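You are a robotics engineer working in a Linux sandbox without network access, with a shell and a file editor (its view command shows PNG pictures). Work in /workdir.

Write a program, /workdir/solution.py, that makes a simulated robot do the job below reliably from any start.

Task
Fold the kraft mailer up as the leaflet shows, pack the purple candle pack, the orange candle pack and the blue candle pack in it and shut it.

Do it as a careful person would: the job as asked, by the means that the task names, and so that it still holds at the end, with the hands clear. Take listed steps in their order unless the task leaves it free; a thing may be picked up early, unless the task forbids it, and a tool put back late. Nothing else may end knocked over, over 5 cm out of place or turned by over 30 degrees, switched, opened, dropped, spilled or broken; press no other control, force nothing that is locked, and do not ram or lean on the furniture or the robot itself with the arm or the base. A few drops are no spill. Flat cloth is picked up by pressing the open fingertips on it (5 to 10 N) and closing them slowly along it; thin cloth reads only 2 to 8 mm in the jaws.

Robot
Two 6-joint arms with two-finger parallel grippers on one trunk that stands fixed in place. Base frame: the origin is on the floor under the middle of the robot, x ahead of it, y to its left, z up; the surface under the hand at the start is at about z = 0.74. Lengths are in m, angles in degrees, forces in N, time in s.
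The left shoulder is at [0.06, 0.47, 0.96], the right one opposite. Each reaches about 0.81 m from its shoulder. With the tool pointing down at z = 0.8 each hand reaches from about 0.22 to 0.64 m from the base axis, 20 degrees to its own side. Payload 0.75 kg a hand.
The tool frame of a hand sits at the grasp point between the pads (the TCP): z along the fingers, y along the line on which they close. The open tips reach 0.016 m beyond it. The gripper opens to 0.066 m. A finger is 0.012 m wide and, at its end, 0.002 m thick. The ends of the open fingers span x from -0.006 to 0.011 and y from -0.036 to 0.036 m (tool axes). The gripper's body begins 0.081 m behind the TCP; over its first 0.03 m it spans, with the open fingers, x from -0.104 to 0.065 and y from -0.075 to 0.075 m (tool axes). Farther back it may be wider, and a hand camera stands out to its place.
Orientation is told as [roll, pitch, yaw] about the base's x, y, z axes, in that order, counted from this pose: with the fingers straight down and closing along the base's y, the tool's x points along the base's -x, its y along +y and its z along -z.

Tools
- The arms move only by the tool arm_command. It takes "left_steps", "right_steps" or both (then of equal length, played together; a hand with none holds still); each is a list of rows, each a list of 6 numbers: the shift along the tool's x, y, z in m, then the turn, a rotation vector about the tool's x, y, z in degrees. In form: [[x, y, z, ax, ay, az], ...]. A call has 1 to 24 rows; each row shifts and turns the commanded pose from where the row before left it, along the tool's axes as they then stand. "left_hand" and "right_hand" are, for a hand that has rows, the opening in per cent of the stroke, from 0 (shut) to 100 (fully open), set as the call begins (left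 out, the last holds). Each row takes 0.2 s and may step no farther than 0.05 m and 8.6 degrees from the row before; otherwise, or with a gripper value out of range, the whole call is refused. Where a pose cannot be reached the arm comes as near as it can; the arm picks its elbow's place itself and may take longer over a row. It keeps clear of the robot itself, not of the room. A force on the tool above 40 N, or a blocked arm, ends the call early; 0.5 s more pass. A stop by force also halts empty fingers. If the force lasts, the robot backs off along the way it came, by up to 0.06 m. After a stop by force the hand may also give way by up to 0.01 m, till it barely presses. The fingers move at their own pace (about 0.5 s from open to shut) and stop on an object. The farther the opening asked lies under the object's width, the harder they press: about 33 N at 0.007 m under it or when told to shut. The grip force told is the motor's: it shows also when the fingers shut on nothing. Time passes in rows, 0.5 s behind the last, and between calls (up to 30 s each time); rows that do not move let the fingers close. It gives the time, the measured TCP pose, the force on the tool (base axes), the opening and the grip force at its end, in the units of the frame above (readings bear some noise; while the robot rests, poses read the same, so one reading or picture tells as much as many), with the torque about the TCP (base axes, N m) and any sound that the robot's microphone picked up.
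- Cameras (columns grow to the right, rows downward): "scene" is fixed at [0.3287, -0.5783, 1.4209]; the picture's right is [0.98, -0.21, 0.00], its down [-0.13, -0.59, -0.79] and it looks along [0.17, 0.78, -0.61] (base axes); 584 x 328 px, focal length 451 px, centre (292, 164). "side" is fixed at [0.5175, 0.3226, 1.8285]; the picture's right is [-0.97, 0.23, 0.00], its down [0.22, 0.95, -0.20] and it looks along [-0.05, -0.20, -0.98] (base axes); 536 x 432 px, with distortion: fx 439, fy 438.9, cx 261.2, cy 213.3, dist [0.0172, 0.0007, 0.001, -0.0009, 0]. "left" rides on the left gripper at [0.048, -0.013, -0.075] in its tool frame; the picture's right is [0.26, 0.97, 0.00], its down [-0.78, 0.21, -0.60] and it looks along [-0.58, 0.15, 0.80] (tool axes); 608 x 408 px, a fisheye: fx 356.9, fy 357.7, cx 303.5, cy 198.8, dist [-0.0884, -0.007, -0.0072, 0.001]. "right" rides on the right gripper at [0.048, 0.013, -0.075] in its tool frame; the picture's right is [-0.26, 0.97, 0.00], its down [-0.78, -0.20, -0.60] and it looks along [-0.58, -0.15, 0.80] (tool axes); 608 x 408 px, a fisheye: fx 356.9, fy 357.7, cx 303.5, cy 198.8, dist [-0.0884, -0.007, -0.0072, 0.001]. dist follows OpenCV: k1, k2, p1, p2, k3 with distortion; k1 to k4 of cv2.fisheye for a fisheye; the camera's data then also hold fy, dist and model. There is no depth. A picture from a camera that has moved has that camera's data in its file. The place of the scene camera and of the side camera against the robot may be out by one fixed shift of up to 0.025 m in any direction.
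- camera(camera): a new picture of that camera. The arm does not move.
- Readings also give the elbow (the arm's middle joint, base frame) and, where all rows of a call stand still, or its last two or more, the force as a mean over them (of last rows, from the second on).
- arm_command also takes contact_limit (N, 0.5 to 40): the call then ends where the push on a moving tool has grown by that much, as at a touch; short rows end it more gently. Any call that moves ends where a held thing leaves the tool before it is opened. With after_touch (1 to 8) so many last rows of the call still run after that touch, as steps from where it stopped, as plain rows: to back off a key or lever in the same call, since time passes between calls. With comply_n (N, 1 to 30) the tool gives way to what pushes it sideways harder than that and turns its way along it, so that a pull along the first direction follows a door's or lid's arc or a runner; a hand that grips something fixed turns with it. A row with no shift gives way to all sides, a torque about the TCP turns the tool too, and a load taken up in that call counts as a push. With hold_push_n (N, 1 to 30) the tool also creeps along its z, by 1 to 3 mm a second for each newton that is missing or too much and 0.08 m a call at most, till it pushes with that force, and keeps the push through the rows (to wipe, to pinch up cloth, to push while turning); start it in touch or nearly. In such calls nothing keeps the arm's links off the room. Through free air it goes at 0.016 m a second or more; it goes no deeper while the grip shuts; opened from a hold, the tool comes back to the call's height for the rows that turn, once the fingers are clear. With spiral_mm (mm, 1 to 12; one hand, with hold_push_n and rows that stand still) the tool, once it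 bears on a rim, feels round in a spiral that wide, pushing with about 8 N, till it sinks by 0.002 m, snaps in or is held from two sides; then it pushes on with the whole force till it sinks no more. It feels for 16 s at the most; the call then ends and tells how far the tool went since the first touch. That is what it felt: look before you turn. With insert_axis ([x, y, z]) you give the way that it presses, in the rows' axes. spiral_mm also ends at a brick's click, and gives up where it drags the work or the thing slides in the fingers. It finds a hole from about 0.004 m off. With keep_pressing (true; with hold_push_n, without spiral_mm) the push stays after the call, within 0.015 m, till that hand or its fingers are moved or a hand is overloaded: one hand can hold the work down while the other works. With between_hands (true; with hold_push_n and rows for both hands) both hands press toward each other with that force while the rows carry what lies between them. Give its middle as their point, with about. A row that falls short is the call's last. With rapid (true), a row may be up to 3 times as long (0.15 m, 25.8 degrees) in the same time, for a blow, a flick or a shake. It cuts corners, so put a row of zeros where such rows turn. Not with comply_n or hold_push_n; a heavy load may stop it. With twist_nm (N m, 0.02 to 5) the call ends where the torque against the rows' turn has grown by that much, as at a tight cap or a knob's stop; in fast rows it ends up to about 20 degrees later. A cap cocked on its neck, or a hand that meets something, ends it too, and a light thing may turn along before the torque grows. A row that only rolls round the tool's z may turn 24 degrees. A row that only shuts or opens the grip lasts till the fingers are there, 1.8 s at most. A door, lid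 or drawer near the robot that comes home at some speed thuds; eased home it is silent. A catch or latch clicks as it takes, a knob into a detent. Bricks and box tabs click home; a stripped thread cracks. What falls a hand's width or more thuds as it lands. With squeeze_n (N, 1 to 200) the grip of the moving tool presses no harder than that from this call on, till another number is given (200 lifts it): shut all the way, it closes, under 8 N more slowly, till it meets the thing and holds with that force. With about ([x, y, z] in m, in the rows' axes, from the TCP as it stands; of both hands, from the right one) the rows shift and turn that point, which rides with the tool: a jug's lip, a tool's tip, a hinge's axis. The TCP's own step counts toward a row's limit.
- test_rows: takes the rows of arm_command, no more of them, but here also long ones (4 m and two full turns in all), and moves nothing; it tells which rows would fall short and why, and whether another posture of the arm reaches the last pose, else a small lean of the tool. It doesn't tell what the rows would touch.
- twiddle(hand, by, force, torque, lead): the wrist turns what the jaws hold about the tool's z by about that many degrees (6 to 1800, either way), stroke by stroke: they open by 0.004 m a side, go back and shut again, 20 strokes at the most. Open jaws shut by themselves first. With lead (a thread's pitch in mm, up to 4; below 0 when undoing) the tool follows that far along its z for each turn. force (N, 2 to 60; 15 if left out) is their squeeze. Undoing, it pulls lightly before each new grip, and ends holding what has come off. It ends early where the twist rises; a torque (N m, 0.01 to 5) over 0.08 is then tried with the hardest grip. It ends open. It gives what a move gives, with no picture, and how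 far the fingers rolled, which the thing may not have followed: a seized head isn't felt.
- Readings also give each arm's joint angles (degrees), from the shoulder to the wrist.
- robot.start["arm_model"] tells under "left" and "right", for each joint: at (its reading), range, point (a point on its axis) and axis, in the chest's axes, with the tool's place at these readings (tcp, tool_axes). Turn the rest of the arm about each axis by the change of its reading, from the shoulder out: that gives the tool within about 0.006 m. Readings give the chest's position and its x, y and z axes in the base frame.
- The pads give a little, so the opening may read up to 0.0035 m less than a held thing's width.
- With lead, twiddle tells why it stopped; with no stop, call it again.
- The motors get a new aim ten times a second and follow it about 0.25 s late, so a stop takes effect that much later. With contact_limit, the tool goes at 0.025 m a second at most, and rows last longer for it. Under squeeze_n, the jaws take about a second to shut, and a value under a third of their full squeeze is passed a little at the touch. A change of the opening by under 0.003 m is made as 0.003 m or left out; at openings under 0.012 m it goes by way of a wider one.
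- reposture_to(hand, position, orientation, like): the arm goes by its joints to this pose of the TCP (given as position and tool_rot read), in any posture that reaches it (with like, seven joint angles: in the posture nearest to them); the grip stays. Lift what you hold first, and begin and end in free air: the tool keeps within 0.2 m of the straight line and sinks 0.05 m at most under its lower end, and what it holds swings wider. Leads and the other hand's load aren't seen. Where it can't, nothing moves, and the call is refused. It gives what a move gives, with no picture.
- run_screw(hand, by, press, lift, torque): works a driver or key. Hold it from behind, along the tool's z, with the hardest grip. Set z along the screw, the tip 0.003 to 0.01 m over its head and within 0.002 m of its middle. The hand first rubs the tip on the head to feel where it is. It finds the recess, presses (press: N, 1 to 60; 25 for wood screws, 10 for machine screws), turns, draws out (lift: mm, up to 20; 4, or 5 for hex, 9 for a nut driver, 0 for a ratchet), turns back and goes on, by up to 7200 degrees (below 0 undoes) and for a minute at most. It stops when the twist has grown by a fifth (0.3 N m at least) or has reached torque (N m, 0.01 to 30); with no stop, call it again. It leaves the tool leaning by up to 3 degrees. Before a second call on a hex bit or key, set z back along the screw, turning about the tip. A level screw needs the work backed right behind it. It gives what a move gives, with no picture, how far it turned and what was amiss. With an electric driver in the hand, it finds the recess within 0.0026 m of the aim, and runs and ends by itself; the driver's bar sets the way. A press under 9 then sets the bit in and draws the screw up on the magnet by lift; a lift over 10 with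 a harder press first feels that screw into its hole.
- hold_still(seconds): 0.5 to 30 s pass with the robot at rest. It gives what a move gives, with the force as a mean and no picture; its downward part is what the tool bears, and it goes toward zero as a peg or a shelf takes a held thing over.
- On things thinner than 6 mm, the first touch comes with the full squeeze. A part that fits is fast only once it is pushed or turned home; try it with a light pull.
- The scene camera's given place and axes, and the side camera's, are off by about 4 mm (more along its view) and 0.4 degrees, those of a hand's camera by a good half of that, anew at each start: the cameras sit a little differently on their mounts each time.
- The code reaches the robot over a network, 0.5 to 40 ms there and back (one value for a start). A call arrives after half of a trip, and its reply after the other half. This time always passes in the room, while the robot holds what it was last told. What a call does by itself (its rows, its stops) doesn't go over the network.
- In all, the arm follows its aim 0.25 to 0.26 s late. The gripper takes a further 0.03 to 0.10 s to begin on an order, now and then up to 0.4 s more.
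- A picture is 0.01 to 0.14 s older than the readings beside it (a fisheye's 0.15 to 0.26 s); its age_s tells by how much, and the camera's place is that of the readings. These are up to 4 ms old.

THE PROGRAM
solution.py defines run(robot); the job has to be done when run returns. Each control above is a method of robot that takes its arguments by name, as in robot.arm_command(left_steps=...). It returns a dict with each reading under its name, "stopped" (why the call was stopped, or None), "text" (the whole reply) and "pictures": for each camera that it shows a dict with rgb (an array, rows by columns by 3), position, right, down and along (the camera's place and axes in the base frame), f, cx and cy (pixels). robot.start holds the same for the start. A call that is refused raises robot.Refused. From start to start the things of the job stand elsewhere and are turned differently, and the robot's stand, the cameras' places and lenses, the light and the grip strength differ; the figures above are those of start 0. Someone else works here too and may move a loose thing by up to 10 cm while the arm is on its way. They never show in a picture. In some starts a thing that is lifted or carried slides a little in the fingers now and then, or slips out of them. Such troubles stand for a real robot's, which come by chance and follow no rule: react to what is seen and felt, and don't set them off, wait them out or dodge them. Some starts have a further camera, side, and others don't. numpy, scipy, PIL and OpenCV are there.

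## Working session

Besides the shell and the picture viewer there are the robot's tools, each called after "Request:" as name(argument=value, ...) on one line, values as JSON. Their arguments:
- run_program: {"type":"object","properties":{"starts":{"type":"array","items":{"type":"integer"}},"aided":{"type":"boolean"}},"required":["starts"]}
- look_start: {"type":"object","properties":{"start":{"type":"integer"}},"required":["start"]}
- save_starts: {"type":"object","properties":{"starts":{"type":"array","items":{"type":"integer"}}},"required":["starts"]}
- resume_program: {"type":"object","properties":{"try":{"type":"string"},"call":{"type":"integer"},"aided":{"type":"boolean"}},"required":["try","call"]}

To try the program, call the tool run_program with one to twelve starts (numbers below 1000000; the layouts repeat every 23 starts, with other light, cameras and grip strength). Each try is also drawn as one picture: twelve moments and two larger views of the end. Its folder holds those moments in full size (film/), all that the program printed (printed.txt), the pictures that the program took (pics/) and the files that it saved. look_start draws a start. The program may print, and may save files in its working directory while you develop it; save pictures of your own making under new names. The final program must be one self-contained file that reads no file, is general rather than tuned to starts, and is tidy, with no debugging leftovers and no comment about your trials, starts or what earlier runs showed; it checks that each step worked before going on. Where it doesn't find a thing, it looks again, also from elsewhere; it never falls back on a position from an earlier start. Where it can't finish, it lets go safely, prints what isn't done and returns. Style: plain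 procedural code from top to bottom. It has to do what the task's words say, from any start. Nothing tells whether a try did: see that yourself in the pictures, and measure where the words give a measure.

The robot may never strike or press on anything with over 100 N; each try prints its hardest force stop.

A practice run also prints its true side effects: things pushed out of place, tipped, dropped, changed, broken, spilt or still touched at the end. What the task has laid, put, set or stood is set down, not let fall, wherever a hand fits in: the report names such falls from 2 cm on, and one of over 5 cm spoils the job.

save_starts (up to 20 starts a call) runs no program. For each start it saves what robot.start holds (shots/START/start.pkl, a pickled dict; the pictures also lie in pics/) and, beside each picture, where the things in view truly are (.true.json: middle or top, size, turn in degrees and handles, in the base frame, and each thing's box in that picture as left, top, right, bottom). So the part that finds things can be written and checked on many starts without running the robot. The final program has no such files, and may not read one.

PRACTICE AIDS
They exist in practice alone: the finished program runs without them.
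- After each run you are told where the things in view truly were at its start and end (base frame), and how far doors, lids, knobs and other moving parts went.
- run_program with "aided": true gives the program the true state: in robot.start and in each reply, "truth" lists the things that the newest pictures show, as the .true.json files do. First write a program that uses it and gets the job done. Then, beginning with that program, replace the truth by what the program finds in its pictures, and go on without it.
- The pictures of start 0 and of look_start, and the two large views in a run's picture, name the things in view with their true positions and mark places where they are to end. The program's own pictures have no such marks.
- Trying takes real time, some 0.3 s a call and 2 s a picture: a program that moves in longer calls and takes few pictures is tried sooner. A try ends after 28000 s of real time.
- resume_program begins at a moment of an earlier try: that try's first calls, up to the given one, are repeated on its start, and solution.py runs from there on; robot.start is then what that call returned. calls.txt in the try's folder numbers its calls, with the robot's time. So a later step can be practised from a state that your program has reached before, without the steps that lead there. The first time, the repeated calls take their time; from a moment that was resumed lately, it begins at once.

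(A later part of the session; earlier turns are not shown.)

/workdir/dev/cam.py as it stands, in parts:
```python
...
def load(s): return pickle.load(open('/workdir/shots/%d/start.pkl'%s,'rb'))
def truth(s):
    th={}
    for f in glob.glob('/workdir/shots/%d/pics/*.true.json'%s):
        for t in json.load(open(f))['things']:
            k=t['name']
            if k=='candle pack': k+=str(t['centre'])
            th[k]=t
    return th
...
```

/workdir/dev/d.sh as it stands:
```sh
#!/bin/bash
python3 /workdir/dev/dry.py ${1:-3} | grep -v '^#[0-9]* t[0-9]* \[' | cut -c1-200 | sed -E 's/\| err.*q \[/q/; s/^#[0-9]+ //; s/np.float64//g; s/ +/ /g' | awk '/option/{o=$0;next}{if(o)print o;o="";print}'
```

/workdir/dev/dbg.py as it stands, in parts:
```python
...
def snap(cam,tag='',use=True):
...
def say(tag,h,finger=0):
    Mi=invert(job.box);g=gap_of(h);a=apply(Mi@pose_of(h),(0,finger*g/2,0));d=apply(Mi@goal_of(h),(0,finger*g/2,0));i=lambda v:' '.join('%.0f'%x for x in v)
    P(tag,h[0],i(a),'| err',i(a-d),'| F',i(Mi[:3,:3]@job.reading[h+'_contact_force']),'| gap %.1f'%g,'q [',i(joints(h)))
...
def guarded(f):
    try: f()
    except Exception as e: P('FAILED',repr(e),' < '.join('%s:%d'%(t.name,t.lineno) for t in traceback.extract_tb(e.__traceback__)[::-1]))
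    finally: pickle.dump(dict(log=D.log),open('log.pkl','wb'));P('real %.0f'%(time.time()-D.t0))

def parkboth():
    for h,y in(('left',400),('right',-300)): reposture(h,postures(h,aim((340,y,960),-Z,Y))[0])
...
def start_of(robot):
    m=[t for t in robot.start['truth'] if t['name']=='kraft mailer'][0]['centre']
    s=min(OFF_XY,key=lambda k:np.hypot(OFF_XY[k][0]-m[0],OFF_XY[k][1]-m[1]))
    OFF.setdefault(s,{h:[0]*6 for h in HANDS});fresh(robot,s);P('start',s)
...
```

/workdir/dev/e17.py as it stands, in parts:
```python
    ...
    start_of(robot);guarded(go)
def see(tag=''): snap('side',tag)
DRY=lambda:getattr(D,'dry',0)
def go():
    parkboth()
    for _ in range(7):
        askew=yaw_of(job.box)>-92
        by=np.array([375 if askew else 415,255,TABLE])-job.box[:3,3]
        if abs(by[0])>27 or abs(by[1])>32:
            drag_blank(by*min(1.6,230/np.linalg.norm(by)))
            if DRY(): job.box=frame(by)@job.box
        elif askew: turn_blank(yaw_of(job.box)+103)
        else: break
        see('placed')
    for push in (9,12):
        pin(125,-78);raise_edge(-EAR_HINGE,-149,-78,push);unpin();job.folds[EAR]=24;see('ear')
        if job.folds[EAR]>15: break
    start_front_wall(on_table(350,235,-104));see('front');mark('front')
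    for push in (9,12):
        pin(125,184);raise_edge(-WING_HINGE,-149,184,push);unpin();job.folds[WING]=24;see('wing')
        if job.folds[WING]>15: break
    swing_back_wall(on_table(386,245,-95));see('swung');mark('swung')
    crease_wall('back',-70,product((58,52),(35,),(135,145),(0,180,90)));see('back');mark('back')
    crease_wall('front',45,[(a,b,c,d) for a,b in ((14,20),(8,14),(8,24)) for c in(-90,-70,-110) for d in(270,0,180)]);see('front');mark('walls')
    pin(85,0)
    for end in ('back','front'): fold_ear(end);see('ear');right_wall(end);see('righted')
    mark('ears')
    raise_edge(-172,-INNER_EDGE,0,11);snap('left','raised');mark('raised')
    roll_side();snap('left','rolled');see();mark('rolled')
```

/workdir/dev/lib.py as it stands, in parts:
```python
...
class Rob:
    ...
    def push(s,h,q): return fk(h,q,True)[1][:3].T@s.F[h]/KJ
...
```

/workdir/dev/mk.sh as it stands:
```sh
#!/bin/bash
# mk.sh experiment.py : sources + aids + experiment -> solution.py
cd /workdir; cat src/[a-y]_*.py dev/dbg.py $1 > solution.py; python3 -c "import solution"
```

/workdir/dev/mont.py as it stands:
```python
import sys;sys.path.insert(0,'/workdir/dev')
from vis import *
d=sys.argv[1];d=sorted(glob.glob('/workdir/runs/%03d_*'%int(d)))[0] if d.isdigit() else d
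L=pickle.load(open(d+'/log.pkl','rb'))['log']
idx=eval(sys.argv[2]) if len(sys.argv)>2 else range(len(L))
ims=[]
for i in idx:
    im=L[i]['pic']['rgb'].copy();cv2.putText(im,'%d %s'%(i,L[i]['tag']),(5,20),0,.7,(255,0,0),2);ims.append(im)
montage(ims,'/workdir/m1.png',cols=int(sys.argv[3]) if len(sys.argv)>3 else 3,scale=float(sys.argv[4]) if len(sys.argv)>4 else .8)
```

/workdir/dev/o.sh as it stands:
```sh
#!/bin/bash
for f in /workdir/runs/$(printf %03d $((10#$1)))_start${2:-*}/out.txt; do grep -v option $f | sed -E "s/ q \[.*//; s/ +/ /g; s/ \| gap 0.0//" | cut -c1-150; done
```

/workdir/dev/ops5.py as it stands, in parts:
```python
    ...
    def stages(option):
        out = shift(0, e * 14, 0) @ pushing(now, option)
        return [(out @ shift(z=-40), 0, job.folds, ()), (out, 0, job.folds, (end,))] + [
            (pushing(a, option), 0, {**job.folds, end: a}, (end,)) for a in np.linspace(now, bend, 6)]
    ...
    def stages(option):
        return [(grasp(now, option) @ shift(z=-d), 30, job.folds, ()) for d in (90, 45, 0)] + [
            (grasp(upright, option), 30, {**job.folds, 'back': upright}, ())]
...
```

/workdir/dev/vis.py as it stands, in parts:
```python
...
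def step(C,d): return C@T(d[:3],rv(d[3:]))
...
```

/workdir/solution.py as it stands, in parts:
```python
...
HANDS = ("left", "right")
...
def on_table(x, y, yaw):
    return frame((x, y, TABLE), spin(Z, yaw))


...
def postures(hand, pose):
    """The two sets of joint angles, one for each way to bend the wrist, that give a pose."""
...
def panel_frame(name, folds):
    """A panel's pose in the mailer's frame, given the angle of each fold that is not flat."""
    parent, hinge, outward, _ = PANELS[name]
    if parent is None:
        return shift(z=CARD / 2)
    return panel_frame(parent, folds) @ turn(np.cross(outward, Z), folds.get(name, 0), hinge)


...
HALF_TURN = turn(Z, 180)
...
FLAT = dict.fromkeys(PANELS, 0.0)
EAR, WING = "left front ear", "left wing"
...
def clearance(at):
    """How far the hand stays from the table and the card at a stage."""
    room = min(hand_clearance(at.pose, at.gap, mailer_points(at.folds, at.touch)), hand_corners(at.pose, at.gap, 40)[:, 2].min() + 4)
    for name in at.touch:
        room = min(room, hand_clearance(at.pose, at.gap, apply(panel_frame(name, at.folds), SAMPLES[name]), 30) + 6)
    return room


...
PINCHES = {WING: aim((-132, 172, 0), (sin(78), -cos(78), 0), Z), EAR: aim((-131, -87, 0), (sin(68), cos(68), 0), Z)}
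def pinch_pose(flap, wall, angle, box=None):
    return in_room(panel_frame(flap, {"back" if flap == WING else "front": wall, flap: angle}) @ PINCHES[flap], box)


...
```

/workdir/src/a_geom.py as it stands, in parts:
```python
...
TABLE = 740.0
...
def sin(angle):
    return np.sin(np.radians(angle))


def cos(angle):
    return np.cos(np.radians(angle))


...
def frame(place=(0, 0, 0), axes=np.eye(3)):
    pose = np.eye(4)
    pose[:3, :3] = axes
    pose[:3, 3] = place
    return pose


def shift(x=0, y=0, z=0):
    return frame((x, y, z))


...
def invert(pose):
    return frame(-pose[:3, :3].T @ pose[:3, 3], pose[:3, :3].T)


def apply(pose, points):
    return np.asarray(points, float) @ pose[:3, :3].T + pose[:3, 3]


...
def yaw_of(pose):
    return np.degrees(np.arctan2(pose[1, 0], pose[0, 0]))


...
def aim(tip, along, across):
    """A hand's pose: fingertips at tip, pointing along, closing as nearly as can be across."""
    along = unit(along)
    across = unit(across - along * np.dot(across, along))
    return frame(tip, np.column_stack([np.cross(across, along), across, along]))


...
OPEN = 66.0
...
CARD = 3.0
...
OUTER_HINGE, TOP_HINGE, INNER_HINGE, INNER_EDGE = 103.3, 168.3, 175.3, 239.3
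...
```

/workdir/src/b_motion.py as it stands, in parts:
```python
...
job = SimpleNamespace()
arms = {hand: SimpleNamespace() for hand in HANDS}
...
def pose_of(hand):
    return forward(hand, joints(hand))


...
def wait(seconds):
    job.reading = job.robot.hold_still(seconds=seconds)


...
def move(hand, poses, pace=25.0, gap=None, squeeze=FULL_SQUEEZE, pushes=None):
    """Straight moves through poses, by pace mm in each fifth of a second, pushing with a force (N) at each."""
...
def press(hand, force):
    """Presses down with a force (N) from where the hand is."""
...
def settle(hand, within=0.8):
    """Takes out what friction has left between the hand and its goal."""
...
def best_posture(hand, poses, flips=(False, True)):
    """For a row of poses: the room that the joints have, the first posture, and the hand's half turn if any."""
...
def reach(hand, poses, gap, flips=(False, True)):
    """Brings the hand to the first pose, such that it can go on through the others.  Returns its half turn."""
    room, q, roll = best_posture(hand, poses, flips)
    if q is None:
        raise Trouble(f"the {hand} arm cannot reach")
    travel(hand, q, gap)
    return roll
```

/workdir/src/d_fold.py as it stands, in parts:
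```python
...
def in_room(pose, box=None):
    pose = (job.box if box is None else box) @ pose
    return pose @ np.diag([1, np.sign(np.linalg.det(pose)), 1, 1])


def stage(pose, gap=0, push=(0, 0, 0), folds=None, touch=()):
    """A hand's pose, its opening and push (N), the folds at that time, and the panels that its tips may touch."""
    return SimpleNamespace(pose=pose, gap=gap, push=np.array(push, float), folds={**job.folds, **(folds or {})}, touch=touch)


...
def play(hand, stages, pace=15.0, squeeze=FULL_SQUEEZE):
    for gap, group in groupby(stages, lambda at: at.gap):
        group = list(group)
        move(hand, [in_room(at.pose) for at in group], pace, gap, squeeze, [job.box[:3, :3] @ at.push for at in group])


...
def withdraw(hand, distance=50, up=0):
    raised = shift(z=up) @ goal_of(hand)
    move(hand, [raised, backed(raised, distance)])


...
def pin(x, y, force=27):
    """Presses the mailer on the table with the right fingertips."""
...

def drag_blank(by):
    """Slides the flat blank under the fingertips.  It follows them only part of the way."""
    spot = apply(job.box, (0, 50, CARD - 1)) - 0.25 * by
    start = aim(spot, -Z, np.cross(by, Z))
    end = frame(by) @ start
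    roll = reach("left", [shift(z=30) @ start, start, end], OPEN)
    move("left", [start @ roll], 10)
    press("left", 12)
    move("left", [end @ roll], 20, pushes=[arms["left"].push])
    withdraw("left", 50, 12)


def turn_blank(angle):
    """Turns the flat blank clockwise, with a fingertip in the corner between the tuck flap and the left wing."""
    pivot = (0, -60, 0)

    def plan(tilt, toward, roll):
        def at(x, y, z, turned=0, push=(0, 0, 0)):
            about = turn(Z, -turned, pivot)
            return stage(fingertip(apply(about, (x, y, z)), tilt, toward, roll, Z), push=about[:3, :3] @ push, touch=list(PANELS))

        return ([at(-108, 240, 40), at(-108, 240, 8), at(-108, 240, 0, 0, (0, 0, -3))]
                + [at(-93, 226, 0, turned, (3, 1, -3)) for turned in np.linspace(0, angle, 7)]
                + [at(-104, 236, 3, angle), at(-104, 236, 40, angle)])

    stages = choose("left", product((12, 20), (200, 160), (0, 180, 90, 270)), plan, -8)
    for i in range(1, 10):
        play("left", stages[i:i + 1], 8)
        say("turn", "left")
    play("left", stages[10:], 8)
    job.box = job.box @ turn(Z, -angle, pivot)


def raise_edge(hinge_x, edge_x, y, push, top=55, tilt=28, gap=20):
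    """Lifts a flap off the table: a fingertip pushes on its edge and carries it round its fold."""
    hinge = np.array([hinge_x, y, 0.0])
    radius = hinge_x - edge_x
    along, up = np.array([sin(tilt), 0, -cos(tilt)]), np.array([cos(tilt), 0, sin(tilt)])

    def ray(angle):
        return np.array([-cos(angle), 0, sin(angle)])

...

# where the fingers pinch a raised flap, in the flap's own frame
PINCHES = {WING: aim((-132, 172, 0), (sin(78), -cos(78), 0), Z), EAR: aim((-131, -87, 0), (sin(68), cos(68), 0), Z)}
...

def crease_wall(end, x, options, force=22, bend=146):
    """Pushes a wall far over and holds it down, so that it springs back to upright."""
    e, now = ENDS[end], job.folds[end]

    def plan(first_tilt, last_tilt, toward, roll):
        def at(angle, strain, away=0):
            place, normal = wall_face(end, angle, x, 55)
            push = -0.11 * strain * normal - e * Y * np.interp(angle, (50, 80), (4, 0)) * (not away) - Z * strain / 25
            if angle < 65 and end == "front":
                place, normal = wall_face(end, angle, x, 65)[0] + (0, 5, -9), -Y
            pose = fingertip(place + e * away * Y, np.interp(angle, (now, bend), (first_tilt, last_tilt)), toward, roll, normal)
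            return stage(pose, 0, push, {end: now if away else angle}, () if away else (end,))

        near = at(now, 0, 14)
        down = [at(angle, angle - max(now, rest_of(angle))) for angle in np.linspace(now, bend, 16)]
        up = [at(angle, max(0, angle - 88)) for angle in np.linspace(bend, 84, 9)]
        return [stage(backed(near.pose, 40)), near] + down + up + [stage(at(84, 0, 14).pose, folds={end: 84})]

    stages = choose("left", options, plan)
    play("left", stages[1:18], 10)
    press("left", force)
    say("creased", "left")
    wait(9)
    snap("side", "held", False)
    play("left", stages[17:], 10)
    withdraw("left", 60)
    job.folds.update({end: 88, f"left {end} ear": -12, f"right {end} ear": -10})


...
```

```bash
cd /workdir; python3 - <<'E'
s=open('src/d_fold.py').read()
a=s.index('def raise_edge');b=s.index('# where the fingers pinch')
s=s[:a]+'''def raise_edge(hinge_x, edge_x, y, push=11, top=54):
    """Lifts a flap off the table: one open fingertip pushes on its edge and carries it round its fold."""
    hinge, gap = np.array([hinge_x, y, 0.0]), 28

    def ray(angle):
        return np.array([-cos(angle), 0, sin(angle)])

    def at(radius, angle, z=0, force=(0, 0, 0), turned=None):
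        tilt = 14 - 0.7 * (angle if turned is None else turned)
        along, up = np.array([sin(tilt), 0, -cos(tilt)]), np.array([cos(tilt), 0, sin(tilt)])
        return stage(aim(hinge + radius * ray(angle) + z * Z + up * gap / 2, along, up) @ roll, gap, force)

    radius, roll = hinge_x - edge_x, np.eye(4)
    outline = [at(radius + 8, 0, 35), at(radius + 8, 0), at(radius, top / 2), at(radius, top), at(radius + 20, 20, 40)]
    roll = reach("left", [in_room(step.pose) for step in outline], gap)
    play("left", [at(radius + 8, 0, 8)], 12)
    settle("left")
    play("left", [at(radius + 8, 0, -1)], 5)
    press("left", 6)
    down = arms["left"].push[2]
    play("left", [at(radius + r, 0, -1, ((push - 1.2 * down) * share, 0, down))
                  for r, share in zip(np.linspace(6, -4, 6), (0.4, 0.6, 0.8, 1, 1, 1))]
         + [at(radius - 4, 0, -1, (push - 1.2 * down * share, 0, down * share)) for share in (0.75, 0.5, 0.25, 0)])
    say("in", "left")
    radius = hinge_x - apply(invert(job.box), pose_of("left")[:3, 3])[0] + cos(14) * gap / 2 - 1
    play("left", [at(radius, angle, 0, -push * ray(angle)) for angle in [0, 1, 2, 4, 7, 10, *np.linspace(14, top, 9)]])
    say("arc", "left")
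    wait(2)
    play("left", [at(radius + r, top * part, 0, -push * share * ray(top * part))
                  for r, part, share in ((0, 0.85, 1), (0, 0.7, 0.8), (0, 0.55, 0.6), (2, 0.5, 0.3), (8, 0.45, 0), (14, 0.45, 0))]
         + [at(radius + 20, 20, 40)])


'''+s[b:]
s=s.replace('pivot = (0, -60, 0)','pivot = (-20, -150, 0)')
s=s.replace('''    for i in range(1, 10):
        play("left", stages[i:i + 1], 8)
        say("turn", "left")
    play("left", stages[10:], 8)
''','''    play("left", stages[1:], 9)
''')
s=s.replace('force=22, bend=146','force=19, bend=146')
open('src/d_fold.py','w').write(s)
s=open('dev/e17.py').read()
s=s.replace("by=np.array([375 if askew else 415,255,TABLE])-job.box[:3,3]","by=np.array([385,250+2.2*(yaw_of(job.box)+100),TABLE] if askew else [400,245,TABLE])-job.box[:3,3]")
s=s.replace("abs(by[0])>27 or abs(by[1])>32","abs(by[0])>30 or abs(by[1])>36")
s=s.replace("(9,12)","(11,14)")
s=s.replace("    crease_wall('front'","    pin(110,28);crease_wall('front'")
s=s.replace("raise_edge(-172,-INNER_EDGE,0,11)","raise_edge(-172,-INNER_EDGE,0)")
s=s.replace("def see(tag=''): snap('side',tag)","def see(tag=''): snap('scene',tag);snap('side',tag)")
open('dev/e17.py','w').write(s)
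E
dev/mk.sh dev/e17.py; dev/d.sh 12; dev/d.sh 22 | head -12
```

```text
t0 start 12
t38 option (44, -87) card 8 arm 15
t52 pin r 125 -78 5 q 62 52 79 -114 -23 92
t65 in l -131 -78 2 q -9 20 132 -28 31 28
t69 arc l -113 -78 30 q -38 21 126 29 48 -48
t97 MARK front
t97 option (44, -113) card 8 arm 9
t108 pin r 125 184 5 q 47 61 58 -141 -23 129
t120 in l -131 184 2 q -11 50 71 -16 61 11
t124 arc l -110 184 36 q -29 51 64 24 73 -23
t146 option (44, -100) card 8 arm 20
t156 pin r 168 0 5 q 54 50 82 -110 -19 92
t175 MARK swung
t175 option (58, 35, 135, 180) card 0 arm 2
t191 creased l -70 11 35 q -10 38 96 -27 72 55
t204 MARK back
t206 option (44, -113) card 8 arm 10
t217 pin r 110 28 5 q 58 60 61 -158 -16 153
t217 option (8, 24, -110, 0) card 4 arm -inf
t234 creased l 45 -9 34 q -49 22 122 -137 -24 8
t247 MARK walls
t249 option (51, -100) card 8 arm 7
t260 pin r 85 -0 6 q 58 63 60 -117 -19 104
t260 option (52, 190, 270) card 3 arm 21
t274 ear l -76 26 18 q 3 36 121 -74 55 151
t284 option (58, 44, 90) card 4 arm 3
t296 nudge l -80 51 50 q -3 56 70 -37 101 -35
t299 option (52, 180, 262) card 5 arm 18
t312 ear l -75 -26 18 q 4 34 126 113 -58 -32
t322 option (58, 44, 90) card 7 arm -inf
t330 nudge l -80 -51 50 q 2 20 152 70 -49 -10
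t332 MARK ears
t347 in l -222 0 2 q 8 26 119 -22 39 30
t350 arc l -196 0 45 q -19 22 119 31 50 -36
t355 MARK raised
t355 option (6, 180) card 2 arm -inf
t376 MARK straddled
t378 shut l -97 -26 30 q -26 13 138 28 14 -47
t384 dragged l -97 -26 20 q -26 15 138 32 12 -52
t387 MARK rolled
t387 real 22

t0 start 22
t6 FAILED Trouble('the left arm cannot reach') reach:584 < drag_blank:692 < go:1027 < guarded:994
t6 real 0
```

```bash
cd /workdir; python3 - <<'E'
s=open('src/d_fold.py').read()
a=s.index('def drag_blank');b=s.index('def turn_blank')
s=s[:a]+'''def drag_blank(by):
    """Slides the flat blank under the fingertips.  It follows them about half of the way."""
    for ahead, share in ((-0.25, 1), (0, 0.8), (0.2, 0.5), (-0.25, 0.6)):
        start = aim(apply(job.box, (0, 40, CARD - 1)) + ahead * by, -Z, np.cross(by, Z))
        end = frame(share * by) @ start
        if best_posture("left", [shift(z=30) @ start, start, end])[0] > 0:
            break
    roll = reach("left", [shift(z=30) @ start, start, end], OPEN)
    move("left", [start @ roll], 10)
    press("left", 12)
    move("left", [end @ roll], 20, pushes=[arms["left"].push])
    withdraw("left", 50, 12)


'''+s[b:]
open('src/d_fold.py','w').write(s)
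E
dev/mk.sh dev/e17.py; dev/d.sh 22 | tail -3;dev/d.sh 3 | tail -3
```

```text
t387 MARK rolled
t387 real 25

t392 MARK rolled
t392 real 24
```

Request:
run_program(starts=[3,12,22], aided=true)

```text
start 3: the program ran to its end; ended at 293 s after 156 calls; force stops 1, the hardest at 40 N; side effects: mailer is still touched; mailer front is still touched; mailer right roll is still touched; picture: runs/057_start3/film.png
truly, at the start (base frame, m): kraft mailer middle [0.362, 0.038, 0.741], turned -51.0 degrees; candle pack middle [0.321, -0.263, 0.787], turned -179.0 degrees; kraft mailer inside top [0.365, 0.041, 0.743], turned -51.0 degrees; candle pack middle [0.322, -0.327, 0.787], turned -179.0 degrees; candle pack middle [0.324, -0.391, 0.787], turned -179.0 degrees; kraft mailer front wall middle [0.295, -0.016, 0.741], turned to 0.0 degrees (shut 90.0, open 0.0); order rack middle [0.322, -0.327, 0.756], turned -179.0 degrees; kraft mailer left front ear middle [0.218, 0.08, 0.741], turned to -0.0 degrees (shut 90.0, open 0.0); kraft mailer right front ear middle [0.374, -0.112, 0.741], turned to -0.0 degrees (shut 90.0, open 0.0); kraft mailer left outer wall middle [0.277, 0.144, 0.741], turned to -0.0 degrees (shut 90.0, open 0.0); red t-shirt middle [0.67, -0.457, 0.767], its own corners (two of the hem, then the upper outer ends) [[0.644, -0.534, 0.745], [0.567, -0.38, 0.745], [0.695, -0.393, 0.745], [0.683, -0.478, 0.745]], the middle of its top edge [0.697, -0.39, 0.746], 19% lying open; kraft mailer right outer wall middle [0.448, -0.067, 0.741], turned to -0.0 degrees (shut 90.0, open 0.0); kraft mailer back wall middle [0.43, 0.093, 0.741], turned to -0.0 degrees (shut 90.0, open 0.0); kraft mailer left wall top middle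 [0.254, 0.171, 0.741], turned to -0.0 degrees (shut 90.0, open 0.0); plastic tray middle [0.65, -0.47, 0.758], turned -90.0 degrees; kraft mailer left back ear middle [0.35, 0.188, 0.741], turned to 0.0 degrees (shut 90.0, open 0.0)
truly, at the end (base frame, m): kraft mailer middle [0.316, 0.273, 0.791], turned -86.0 degrees; candle pack middle [0.321, -0.263, 0.787], turned -179.0 degrees; kraft mailer inside top [0.32, 0.274, 0.79], turned -86.0 degrees; candle pack middle [0.322, -0.327, 0.787], turned -179.0 degrees; candle pack middle [0.324, -0.391, 0.787], turned -179.0 degrees; kraft mailer right outer wall middle [0.325, 0.138, 0.78], turned to 2.4 degrees (shut 90.0, open 0.0); kraft mailer front wall middle [0.286, 0.265, 0.857], turned to 66.1 degrees (shut 90.0, open 0.0); kraft mailer right back ear middle [0.391, 0.156, 0.76], turned to -4.3 degrees (shut 90.0, open 0.0); kraft mailer right wall top middle [0.329, 0.103, 0.777], turned to -1.5 degrees (shut 90.0, open 0.0); kraft mailer right front ear middle [0.293, 0.142, 0.845], turned to -0.2 degrees (shut 90.0, open 0.0); kraft mailer right inner wall middle [0.332, 0.067, 0.775], turned to 1.2 degrees (shut 90.0, open 0.0); kraft mailer right lid wing middle [0.461, 0.164, 0.811], turned to 0.3 degrees (shut 90.0, open 0.0); kraft mailer back wall middle [0.383, 0.279, 0.774], turned to 75.9 degrees (shut 90.0, open 0.0); kraft mailer lid middle [0.453, 0.279, 0.821], turned to -0.3 degrees (shut 90.0, open 0.0); kraft mailer left front ear middle [0.286, 0.387, 0.865], turned to 22.0 degrees (shut 90.0, open 0.0); kraft mailer left outer wall middle [0.307, 0.408, 0.804], turned to -0.1 degrees (shut 90.0, open 0.0)
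truly, parts that move: kraft mailer front wall turns from 90 (shut) to 0 (open) degrees: 0 at the start, 0 to 115.4 on the way, 66.1 at the end; kraft mailer left front ear turns from 90 (shut) to 0 (open) degrees: -0 at the start, -0 to 54.3 on the way, 22 at the end; kraft mailer right front ear turns from 90 (shut) to 0 (open) degrees: -0 at the start, -1.4 to 1.3 on the way, -0.2 at the end; kraft mailer left outer wall turns from 90 (shut) to 0 (open) degrees: -0 at the start, -8.1 to 0.8 on the way, -0.1 at the end; kraft mailer right outer wall turns from 90 (shut) to 0 (open) degrees: -0 at the start, -9.5 to 2.4 on the way, 2.4 at the end; kraft mailer back wall turns from 90 (shut) to 0 (open) degrees: -0 at the start, -0.1 to 150.3 on the way, 75.9 at the end; kraft mailer left wall top turns from 90 (shut) to 0 (open) degrees: -0 at the start, -0 to 0.2 on the way, -0 at the end; kraft mailer left back ear turns from 90 (shut) to 0 (open) degrees: 0 at the start, -36.2 to 0.5 on the way, -17 at the end

start 12: the program ran to its end; ended at 249 s after 144 calls; force stops 0; side effects: mailer right side is still touched; picture: runs/057_start12/film.png
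truly, at the start (base frame, m): kraft mailer middle [0.398, 0.108, 0.741], turned -59.0 degrees; candle pack middle [0.369, -0.212, 0.787], turned -88.0 degrees; kraft mailer inside top [0.401, 0.11, 0.743], turned -59.0 degrees; candle pack middle [0.433, -0.21, 0.787], turned -88.0 degrees; candle pack middle [0.497, -0.209, 0.787], turned -88.0 degrees; order rack middle [0.433, -0.21, 0.756], turned -88.0 degrees; kraft mailer right front ear middle [0.387, -0.042, 0.741], turned to -0.0 degrees (shut 90.0, open 0.0); kraft mailer front wall middle [0.323, 0.064, 0.741], turned to 0.0 degrees (shut 90.0, open 0.0); kraft mailer left front ear middle [0.261, 0.171, 0.741], turned to -0.0 degrees (shut 90.0, open 0.0); kraft mailer left outer wall middle [0.328, 0.225, 0.741], turned to -0.0 degrees (shut 90.0, open 0.0); kraft mailer right inner wall middle [0.503, -0.07, 0.741], turned to 0.0 degrees (shut 90.0, open 0.0); kraft mailer right wall top middle [0.485, -0.04, 0.741], turned to 0.0 degrees (shut 90.0, open 0.0); kraft mailer left wall top middle [0.31, 0.256, 0.741], turned to -0.0 degrees (shut 90.0, open 0.0); kraft mailer right outer wall middle [0.467, -0.009, 0.741], turned to -0.0 degrees (shut 90.0, open 0.0); kraft mailer back wall middle [0.472, 0.152, 0.741], turned to -0.0 degrees (shut 90.0, open 0.0); kraft mailer left back ear middle [0.408, 0.258, 0.741], turned to 0.0 degrees (shut 90.0, open 0.0)
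truly, at the end (base frame, m): kraft mailer middle [0.37, 0.246, 0.742], turned -92.0 degrees; candle pack middle [0.369, -0.212, 0.787], turned -88.0 degrees; kraft mailer inside top [0.374, 0.246, 0.743], turned -92.0 degrees; candle pack middle [0.433, -0.21, 0.787], turned -88.0 degrees; candle pack middle [0.497, -0.209, 0.787], turned -88.0 degrees; kraft mailer right outer wall middle [0.365, 0.11, 0.741], turned to 0.0 degrees (shut 90.0, open 0.0); kraft mailer right back ear middle [0.427, 0.121, 0.773], turned to -17.3 degrees (shut 90.0, open 0.0); kraft mailer right wall top middle [0.364, 0.074, 0.741], turned to 0.0 degrees (shut 90.0, open 0.0); kraft mailer left lid wing middle [0.425, 0.36, 0.859], turned to 10.4 degrees (shut 90.0, open 0.0); kraft mailer right inner wall middle [0.363, 0.039, 0.742], turned to 0.5 degrees (shut 90.0, open 0.0); kraft mailer left back ear middle [0.436, 0.366, 0.773], turned to -17.3 degrees (shut 90.0, open 0.0); kraft mailer right lid wing middle [0.421, 0.128, 0.859], turned to 0.5 degrees (shut 90.0, open 0.0); kraft mailer right front ear middle [0.283, 0.125, 0.753], turned to 1.1 degrees (shut 90.0, open 0.0); kraft mailer back wall middle [0.425, 0.244, 0.774], turned to 89.3 degrees (shut 90.0, open 0.0); kraft mailer lid middle [0.425, 0.244, 0.859], turned to 0.7 degrees (shut 90.0, open 0.0); kraft mailer left outer wall middle [0.375, 0.382, 0.742], turned to 0.1 degrees (shut 90.0, open 0.0)
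truly, parts that move: kraft mailer right front ear turns from 90 (shut) to 0 (open) degrees: -0 at the start, -0.1 to 1.1 on the way, 1.1 at the end; kraft mailer front wall turns from 90 (shut) to 0 (open) degrees: 0 at the start, 0 to 42.4 on the way, 20.8 at the end; kraft mailer left front ear turns from 90 (shut) to 0 (open) degrees: -0 at the start, -0 to 53.8 on the way, 27.2 at the end; kraft mailer left outer wall turns from 90 (shut) to 0 (open) degrees: -0 at the start, -0.1 to 0.3 on the way, 0.1 at the end; kraft mailer right inner wall turns from 90 (shut) to 0 (open) degrees: 0 at the start, 0 to 0.5 on the way, 0.5 at the end; kraft mailer right wall top turns from 90 (shut) to 0 (open) degrees: 0 at the start, -0.3 to 0.1 on the way, 0 at the end; kraft mailer left wall top turns from 90 (shut) to 0 (open) degrees: -0 at the start, -0 to 0.1 on the way, 0.1 at the end; kraft mailer right outer wall turns from 90 (shut) to 0 (open) degrees: -0 at the start, -0.1 to 2.1 on the way, 0 at the end

start 22: the program ran to its end; ended at 108 s after 57 calls; force stops 0; side effects: none; picture: runs/057_start22/film.png
truly, at the start (base frame, m): kraft mailer middle [0.385, 0.007, 0.741], turned -55.0 degrees; candle pack middle [0.293, -0.28, 0.787], turned -102.0 degrees; kraft mailer inside top [0.389, 0.009, 0.743], turned -55.0 degrees; candle pack middle [0.355, -0.292, 0.787], turned -102.0 degrees; candle pack middle [0.418, -0.305, 0.787], turned -102.0 degrees; order rack middle [0.355, -0.292, 0.756], turned -102.0 degrees; kraft mailer front wall middle [0.314, -0.043, 0.741], turned to 0.0 degrees (shut 90.0, open 0.0); kraft mailer left outer wall middle [0.308, 0.118, 0.741], turned to -0.0 degrees (shut 90.0, open 0.0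); kraft mailer back wall middle [0.456, 0.056, 0.741], turned to -0.0 degrees (shut 90.0, open 0.0); kraft mailer left front ear middle [0.245, 0.06, 0.741], turned to -0.0 degrees (shut 90.0, open 0.0); kraft mailer left back ear middle [0.384, 0.157, 0.741], turned to 0.0 degrees (shut 90.0, open 0.0); kraft mailer left wall top middle [0.287, 0.148, 0.741], turned to 0.0 degrees (shut 90.0, open 0.0); kraft mailer left inner wall middle [0.267, 0.177, 0.741], turned to 0.0 degrees (shut 90.0, open 0.0); kraft mailer right outer wall middle [0.463, -0.105, 0.741], turned to -0.0 degrees (shut 90.0, open 0.0); kraft mailer right front ear middle [0.386, -0.144, 0.741], turned to -0.0 degrees (shut 90.0, open 0.0); kraft mailer lid middle [0.526, 0.104, 0.741], turned to -0.0 degrees (shut 90.0, open 0.0)
truly, at the end (base frame, m): kraft mailer middle [0.391, 0.361, 0.742], turned -39.0 degrees; candle pack middle [0.293, -0.28, 0.787], turned -102.0 degrees; kraft mailer inside top [0.393, 0.364, 0.743], turned -39.0 degrees; candle pack middle [0.355, -0.292, 0.787], turned -102.0 degrees; candle pack middle [0.418, -0.305, 0.787], turned -102.0 degrees; kraft mailer right inner wall middle [0.551, 0.23, 0.742], turned to 0.0 degrees (shut 90.0, open 0.0); kraft mailer right wall top middle [0.524, 0.253, 0.742], turned to -0.0 degrees (shut 90.0, open 0.0); kraft mailer right back ear middle [0.54, 0.349, 0.742], turned to 0.0 degrees (shut 90.0, open 0.0); kraft mailer right outer wall middle [0.496, 0.275, 0.742], turned to 0.0 degrees (shut 90.0, open 0.0); kraft mailer right lid wing middle [0.589, 0.421, 0.742], turned to 0.1 degrees (shut 90.0, open 0.0); order rack middle [0.355, -0.292, 0.756], turned -102.0 degrees; kraft mailer right front ear middle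 [0.433, 0.217, 0.742], turned to 0.0 degrees (shut 90.0, open 0.0); kraft mailer back wall middle [0.445, 0.429, 0.742], turned to -0.0 degrees (shut 90.0, open 0.0); mailer leaflet middle [0.876, 0.03, 0.873], turned -99.0 degrees; kraft mailer lid middle [0.499, 0.494, 0.742], turned to 0.0 degrees (shut 90.0, open 0.0); kraft mailer tuck flap middle [0.55, 0.557, 0.742], turned to 0.0 degrees (shut 90.0, open 0.0)
truly, parts that move: kraft mailer front wall turns from 90 (shut) to 0 (open) degrees: 0 at the start, 0 to 0 on the way, -0 at the end; kraft mailer left outer wall turns from 90 (shut) to 0 (open) degrees: -0 at the start, -0 to -0 on the way, 0 at the end; kraft mailer back wall turns from 90 (shut) to 0 (open) degrees: -0 at the start, -0 to -0 on the way, -0 at the end; kraft mailer left front ear turns from 90 (shut) to 0 (open) degrees: -0 at the start, -0 to 0.1 on the way, 0 at the end; kraft mailer left back ear turns from 90 (shut) to 0 (open) degrees: 0 at the start, 0 to 0.1 on the way, 0.1 at the end; kraft mailer left wall top turns from 90 (shut) to 0 (open) degrees: 0 at the start, 0 to 0 on the way, -0 at the end; kraft mailer left inner wall turns from 90 (shut) to 0 (open) degrees: 0 at the start, 0 to 0 on the way, 0 at the end; kraft mailer right outer wall turns from 90 (shut) to 0 (open) degrees: -0 at the start, -0 to -0 on the way, 0 at the end
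```

```bash
cd /workdir; dev/o.sh 57 | grep -v " scene "
```

```text
#0 t0 start 12
#10 t14 [1] placed side (394 241 -58) 
#18 t23 [3] placed side (390 334 -57) 
#27 t48 [5] placed side (417 264 -79) 
#35 t57 [7] placed side (384 296 -80) 
#42 t76 [9] placed side (368 244 -104) 
#50 t85 [11] placed side (407 238 -103) 
#54 t94 pin r 125 -78 6 | err 0 0 1 | F 11 -2 29
#64 t110 in l -132 -80 3 | err -1 -2 0 | F -10 2 -5 | gap 29.8
#65 t114 arc l -117 -81 31 | err -4 -3 -0 | F -10 -4 9 | gap 29.8
#70 t121 [13] ear side (406 237 -102) Lfrea=24
#83 t141 [15] front side (366 238 -98) fr=21 Lfrea=27
#83 t141 MARK front
#87 t148 pin r 124 185 7 | err -1 1 1 | F 4 -2 25
#97 t161 in l -127 185 3 | err 4 1 1 | F -9 -7 2 | gap 29.6
#98 t164 arc l -118 181 25 | err -11 -3 -8 | F -11 -10 5 | gap 29.8
#103 t172 [17] wing side (365 234 -97) Lwi=16
#115 t189 pin r 169 0 6 | err 1 0 0 | F 9 -4 25
#119 t203 [18] swung side (375 246 -93) fr=21 ba=132 li=8 Lfrea=27 Lwi=6
#124 t209 [20] swung side (375 246 -93) fr=21 ba=72 Lwi=10
#124 t209 MARK swung
#132 t227 creased l -72 9 36 | err -2 -2 0 | F 0 6 17
#134 t236 [21] held side (371 246 -92) ba=150 Lbaea=-37 Lwi=10 Rbaea=-37
#138 t240 [23] back side (370 246 -92) fr=21 ba=89 Lbaea=-17 Lwi=10 Rbaea=-17
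#138 t240 MARK back
#144 t249 pin r 110 28 7 | err -0 -0 1 | F 7 -4 29
#144 t249 FAILED Trouble('the left hand finds no room to work') choose:630 < crease_wall:829 < go:1043 < guarded:996
#144 t249 real 255
#0 t0 start 22
#10 t14 [1] placed side (389 95 -52) 
#18 t24 [3] placed side (391 192 -47) 
#27 t34 [5] placed side (395 309 -41) 
#36 t44 [7] placed side (391 361 -39) 
#43 t66 [9] placed side (391 361 -39) 
#50 t87 [11] placed side (391 361 -39) 
#57 t108 [13] placed side (391 361 -39) 
#57 t108 FAILED Trouble('the right hand finds no room to work') choose:630 < pin:680 < go:1035 < guarded:996
#57 t108 real 88
#0 t0 start 3
#11 t17 [1] placed side (378 181 -45) 
#20 t27 [3] placed side (390 294 -38) 
#28 t36 [5] placed side (390 375 -34) 
#35 t59 [7] placed side (454 294 -72) 
#43 t70 [9] placed side (393 309 -69) 
#49 t87 [11] placed side (381 235 -106) 
#53 t96 pin r 125 -78 6 | err 0 -0 1 | F 7 0 25
#64 t112 in l -135 -80 3 | err -4 -2 1 | F -14 4 -6 | gap 29.7
#65 t116 arc l -118 -80 32 | err -3 -2 -1 | F -9 -5 8 | gap 29.0
#70 t123 [13] ear side (380 234 -106) Lfrea=26
#83 t143 [15] front side (349 232 -104) fr=26 Lfrea=28
#83 t143 MARK front
#87 t149 pin r 124 184 6 | err -1 -0 0 | F 8 -5 25
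#96 t162 in l -131 183 2 | err 0 -1 0 | F -9 4 -1 | gap 29.0
#97 t165 arc l -120 182 29 | err -10 -2 -7 | F -10 -9 7 | gap 29.0
#102 t173 [17] wing side (347 230 -104) Lwi=20
#113 t192 pin r 168 -1 6 | err 0 -1 1 | F 7 -4 25
#117 t206 [18] swung side (379 243 -94) fr=26 ba=135 li=7 Lfrea=28 Lwi=3
#122 t212 [20] swung side (379 243 -94) fr=26 ba=76 Lwi=10
#122 t212 MARK swung
#128 t226 creased l -72 9 35 | err -2 -2 -0 | F 1 7 16
#130 t236 [21] held side (377 243 -93) fr=26 ba=150 Lbaea=-36 Lwi=10 Rbaea=-36
#134 t240 [23] back side (376 243 -93) fr=26 ba=89 Lbaea=-17 Lwi=10 Rbaea=-17
#134 t240 MARK back
#140 t249 pin r 108 29 7 | err -2 1 1 | F 2 -1 28
#145 t271 creased l 45 -21 31 | err -0 -10 -3 | F -2 -11 20
#147 t280 [24] held side (406 241 -102 TILT2) fr=115 ba=86 Lfrea=20 Lou=-8 Rbaea=-17
#151 t285 [26] front side (317 262 -83 TILT37) fr=69 ba=79 Lfrea=22 Rbaea=-34 Rou=-10
#151 t285 MARK walls
#156 t291 !! arm_command stopped in row 6 (right hand): the force on the tool passed its limit at 40 N (the readings are from after the stop); the com
#156 t293 FAILED Trouble('the arm was stopped: stopped in row 6 (right hand): the force on the tool passed its limit at 40 N (the readings are from af
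#156 t293 real 303
```

```bash
cd /workdir; python3 dev/mont.py runs/057_start3 "[22,23,24,25,26]" 3 .8; grep option runs/057_start3/out.txt | tail -12;  grep option runs/057_start12/out.txt | tail -20
```

```text
#140 t249   option (8, 14, -110, 0) card 4 arm 3
#140 t249   option (8, 24, -90, 270) card 4 arm 3
#140 t249   option (8, 24, -90, 0) card 5 arm 3
#140 t249   option (8, 24, -90, 180) card 5 arm 3
#140 t249   option (8, 24, -70, 180) card 4 arm -inf
#140 t249   option (8, 24, -110, 0) card 4 arm 3
#152 t287   option (44, -113) card -0 arm -inf
#152 t287   option (44, -100) card 6 arm 1
#152 t287   option (36, -113) card 3 arm -inf
#152 t287   option (36, -100) card 8 arm -inf
#152 t287   option (51, -100) card 3 arm -inf
#152 t287   option (51, -87) card 8 arm 3
#144 t249   option (14, 20, -70, 0) card 4 arm -inf
#144 t249   option (14, 20, -70, 180) card 5 arm -inf
#144 t249   option (14, 20, -110, 270) card -2 arm -inf
#144 t249   option (14, 20, -110, 0) card 5 arm -inf
#144 t249   option (14, 20, -110, 180) card 4 arm -inf
#144 t249   option (8, 14, -90, 0) card 5 arm -inf
#144 t249   option (8, 14, -90, 180) card 5 arm -inf
#144 t249   option (8, 14, -70, 0) card 3 arm -inf
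#144 t249   option (8, 14, -70, 180) card 4 arm -inf
#144 t249   option (8, 14, -110, 0) card 4 arm -inf
#144 t249   option (8, 14, -110, 180) card 3 arm -inf
#144 t249   option (8, 24, -90, 270) card 4 arm -inf
#144 t249   option (8, 24, -90, 0) card 5 arm -inf
#144 t249   option (8, 24, -90, 180) card 5 arm -inf
#144 t249   option (8, 24, -70, 270) card 3 arm -inf
#144 t249   option (8, 24, -70, 0) card 3 arm -inf
#144 t249   option (8, 24, -70, 180) card 4 arm -inf
#144 t249   option (8, 24, -110, 270) card 2 arm -inf
#144 t249   option (8, 24, -110, 0) card 4 arm -inf
#144 t249   option (8, 24, -110, 180) card 3 arm -inf
```

View /workdir/m1.png

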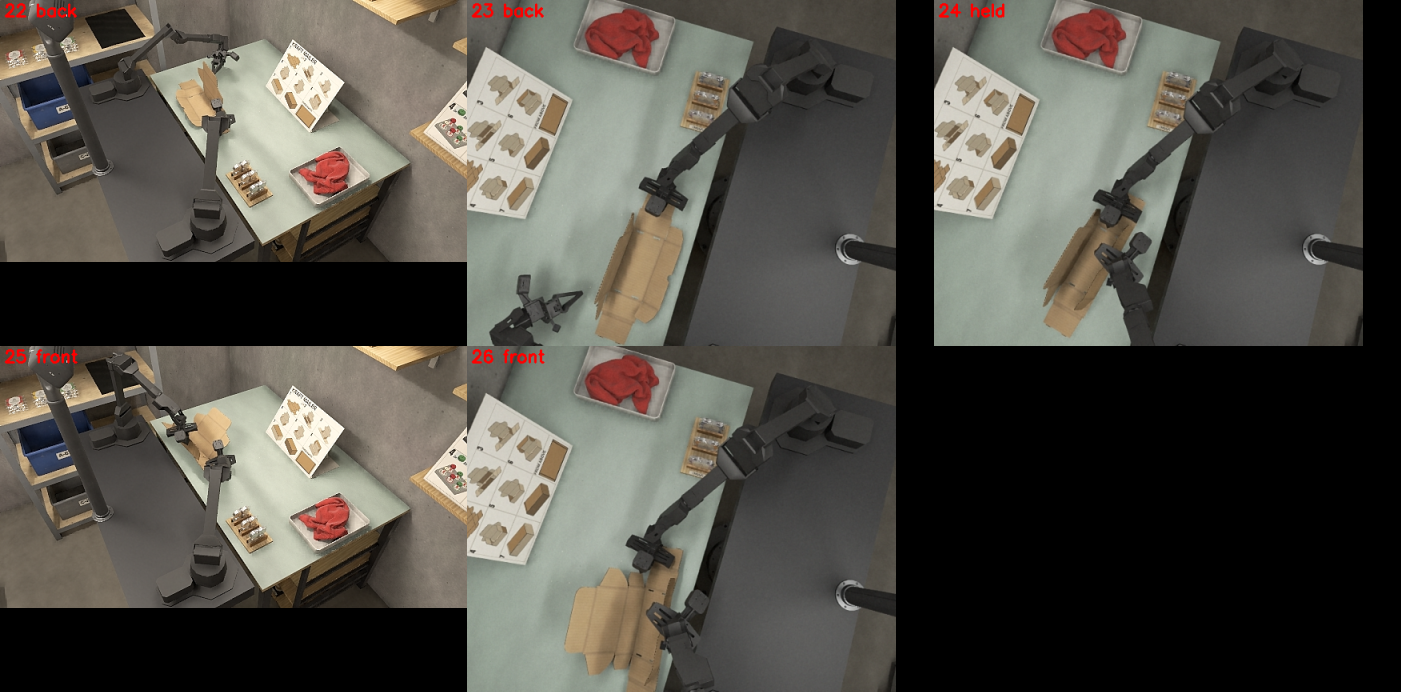

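```bash
cd /workdir; cat > /tmp/x.py <<'E'
import sys;sys.path.insert(0,'/workdir')
from solution import *
import solution as S, pickle
st=pickle.load(open('/tmp/dry/mark_front.pkl','rb'));vars(job).update(st['job']);job.reading=st['reading']
for h in HANDS: vars(arms[h]).update(st['arms'][h])
arms['right'].goal=postures('right',aim((340,-300,960),-Z,Y))[0]
job.folds=dict(FLAT)
for ang,py in ((68,-87),(55,-92),(45,-95),(35,-97)):
  PINCHES[EAR]=aim((-131,py,0),(sin(ang),cos(ang),0),Z)
  for sched in ([(0,52),(25,52),(52,45),(75,30),(95,15),(110,5),(125,0),(140,0)],[(0,52),(25,52),(52,52),(75,45),(95,35),(110,25),(125,15),(140,5)]):
    c=[[clearance(stage(panel_frame(EAR,{'front':w,EAR:e})@PINCHES[EAR]@r,3,folds={'front':w,EAR:e},touch=(EAR,'front'))) for w,e in sched] for r in(np.eye(4),HALF_TURN)]
    print(ang,sched[4],np.round(c))
    for yaw in (-80,-95,-110):
      o=[]
      for x in (380,410,440,470):
        box=on_table(x,245,yaw);ps=[pinch_pose(EAR,w,e,box) for w,e in sched];k=0;fl=''
        for n in range(2,len(ps)+1):
            room,q,roll=best_posture('left',ps[:n])
            if q is None: break
            k=sched[n-1][0];fl='f' if roll[0,0]<0 else ''
        o.append('%d%s'%(k,fl))
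      print('   ',yaw,o)
E
python3 /tmp/x.py
```

```text
68 (95, 15) [[ 15.  15.  15.  15.   2.  -4.  -5. -21.]
 [ 15.  15.  15.  -4. -28. -33. -30. -30.]]
    -80 ['0', '0', '52f', '95']
    -95 ['75f', '95', '95', '95']
    -110 ['95', '95', '95', '52f']
68 (95, 35) [[ 15.  15.  15.  15.  -1. -17. -25. -28.]
 [ 15.  15.  15.   5. -32. -52. -55. -41.]]
    -80 ['0', '0', '75f', '95']
    -95 ['75f', '75f', '75f', '75']
    -110 ['75f', '75f', '75f', '75f']
55 (95, 15) [[17. 17. 17. 17. 17. 17. 14. -5.]
 [17. 17. 17. 17. 10.  2.  1. -8.]]
    -80 ['0', '0', '95f', '95f']
    -95 ['0', '95f', '95f', '125']
    -110 ['95f', '125', '125', '110']
55 (95, 35) [[ 17.  17.  17.  17.  17.   6.  -2. -12.]
 [ 17.  17.  17.  17.   5. -18. -25. -17.]]
    -80 ['0', '0', '95f', '95f']
    -95 ['0', '95f', '95f', '110']
    -110 ['95f', '95f', '95f', '95f']
45 (95, 15) [[15. 19. 19. 19. 19. 19. 19.  6.]
 [19. 19. 19. 19. 19. 19. 19.  4.]]
    -80 ['0', '0', '0', '25f']
    -95 ['0', '125f', '125f', '140']
    -110 ['125f', '125f', '125f', '125f']
45 (95, 35) [[15. 19. 19. 19. 19. 19. 12. -1.]
 [19. 19. 19. 19. 19.  9. -2. -4.]]
    -80 ['0', '0', '0', '25f']
    -95 ['0', '110f', '110f', '125']
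    -110 ['110f', '110f', '110f', '95f']
35 (95, 15) [[-6. 23. 23. 23. 23. 23. 23. 16.]
 [11. 23. 23. 23. 23. 23. 23. 13.]]
    -80 ['0', '0', '0', '25f']
    -95 ['0', '0', '140f', '140f']
    -110 ['140f', '140f', '125f', '125f']
35 (95, 35) [[-6. 23. 23. 23. 23. 23. 23.  9.]
 [11. 23. 23. 23. 23. 23. 22.  7.]]
    -80 ['0', '0', '0', '25f']
    -95 ['0', '0', '140f', '140f']
    -110 ['140f', '140f', '125f', '110f']
```

```bash
cd /workdir; cat > dev/e19.py <<'E'

def run(robot):
    start_of(robot);guarded(go)
def drag(spot,by,force,gap,pace=20):
    by=np.array([*by,0.]);start=aim(apply(job.box,(*spot,CARD-1)),-Z,np.cross(by,Z));end=frame(by)@start
    roll = reach("left", [shift(z=30) @ start, start, end], gap)
    move("left", [start @ roll], 10);press("left", force)
    move("left", [end @ roll], pace, pushes=[arms["left"].push]);say('end','left')
    withdraw("left", 50, 12);snap('side',str((spot,by[:2],force,gap,pace)))
def go():
    parkboth();snap('side')
    drag((0,-90),(0,180),12,0)
    drag((0,-90),(0,180),6,0)
    drag((-20,-80),(0,180),12,30,40)
    drag((-40,200),(0,-160),12,0)
    drag((-40,240),(0,-160),6,0)
    drag((0,-90),(0,180),20,0,8)
E
dev/mk.sh dev/e19.py; python3 - <<'E'
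import sys;sys.path.insert(0,'/workdir/dev');import cam
print([(s,int(1000*t['centre'][0]),int(1000*t['centre'][1]),int(t['yaw'])) for s in range(23) for t in [cam.truth(s)['kraft mailer']]])
E
```

```text
[(0, 428, 267, -56), (1, 422, 154, -55), (2, 355, 121, -125), (3, 362, 38, -51), (4, 423, 273, -76), (5, 409, 261, -60), (6, 365, 181, -99), (7, 334, 185, -109), (8, 355, 211, -59), (9, 378, 242, -66), (10, 437, 205, -59), (11, 357, 204, -61), (12, 398, 108, -59), (13, 425, 197, -64), (14, 460, 298, -55), (15, 384, 218, -90), (16, 347, 79, -63), (17, 441, 218, -66), (18, 335, 270, -73), (19, 431, 234, -59), (20, 415, 248, -70), (21, 338, 256, -67), (22, 385, 7, -55)]
```

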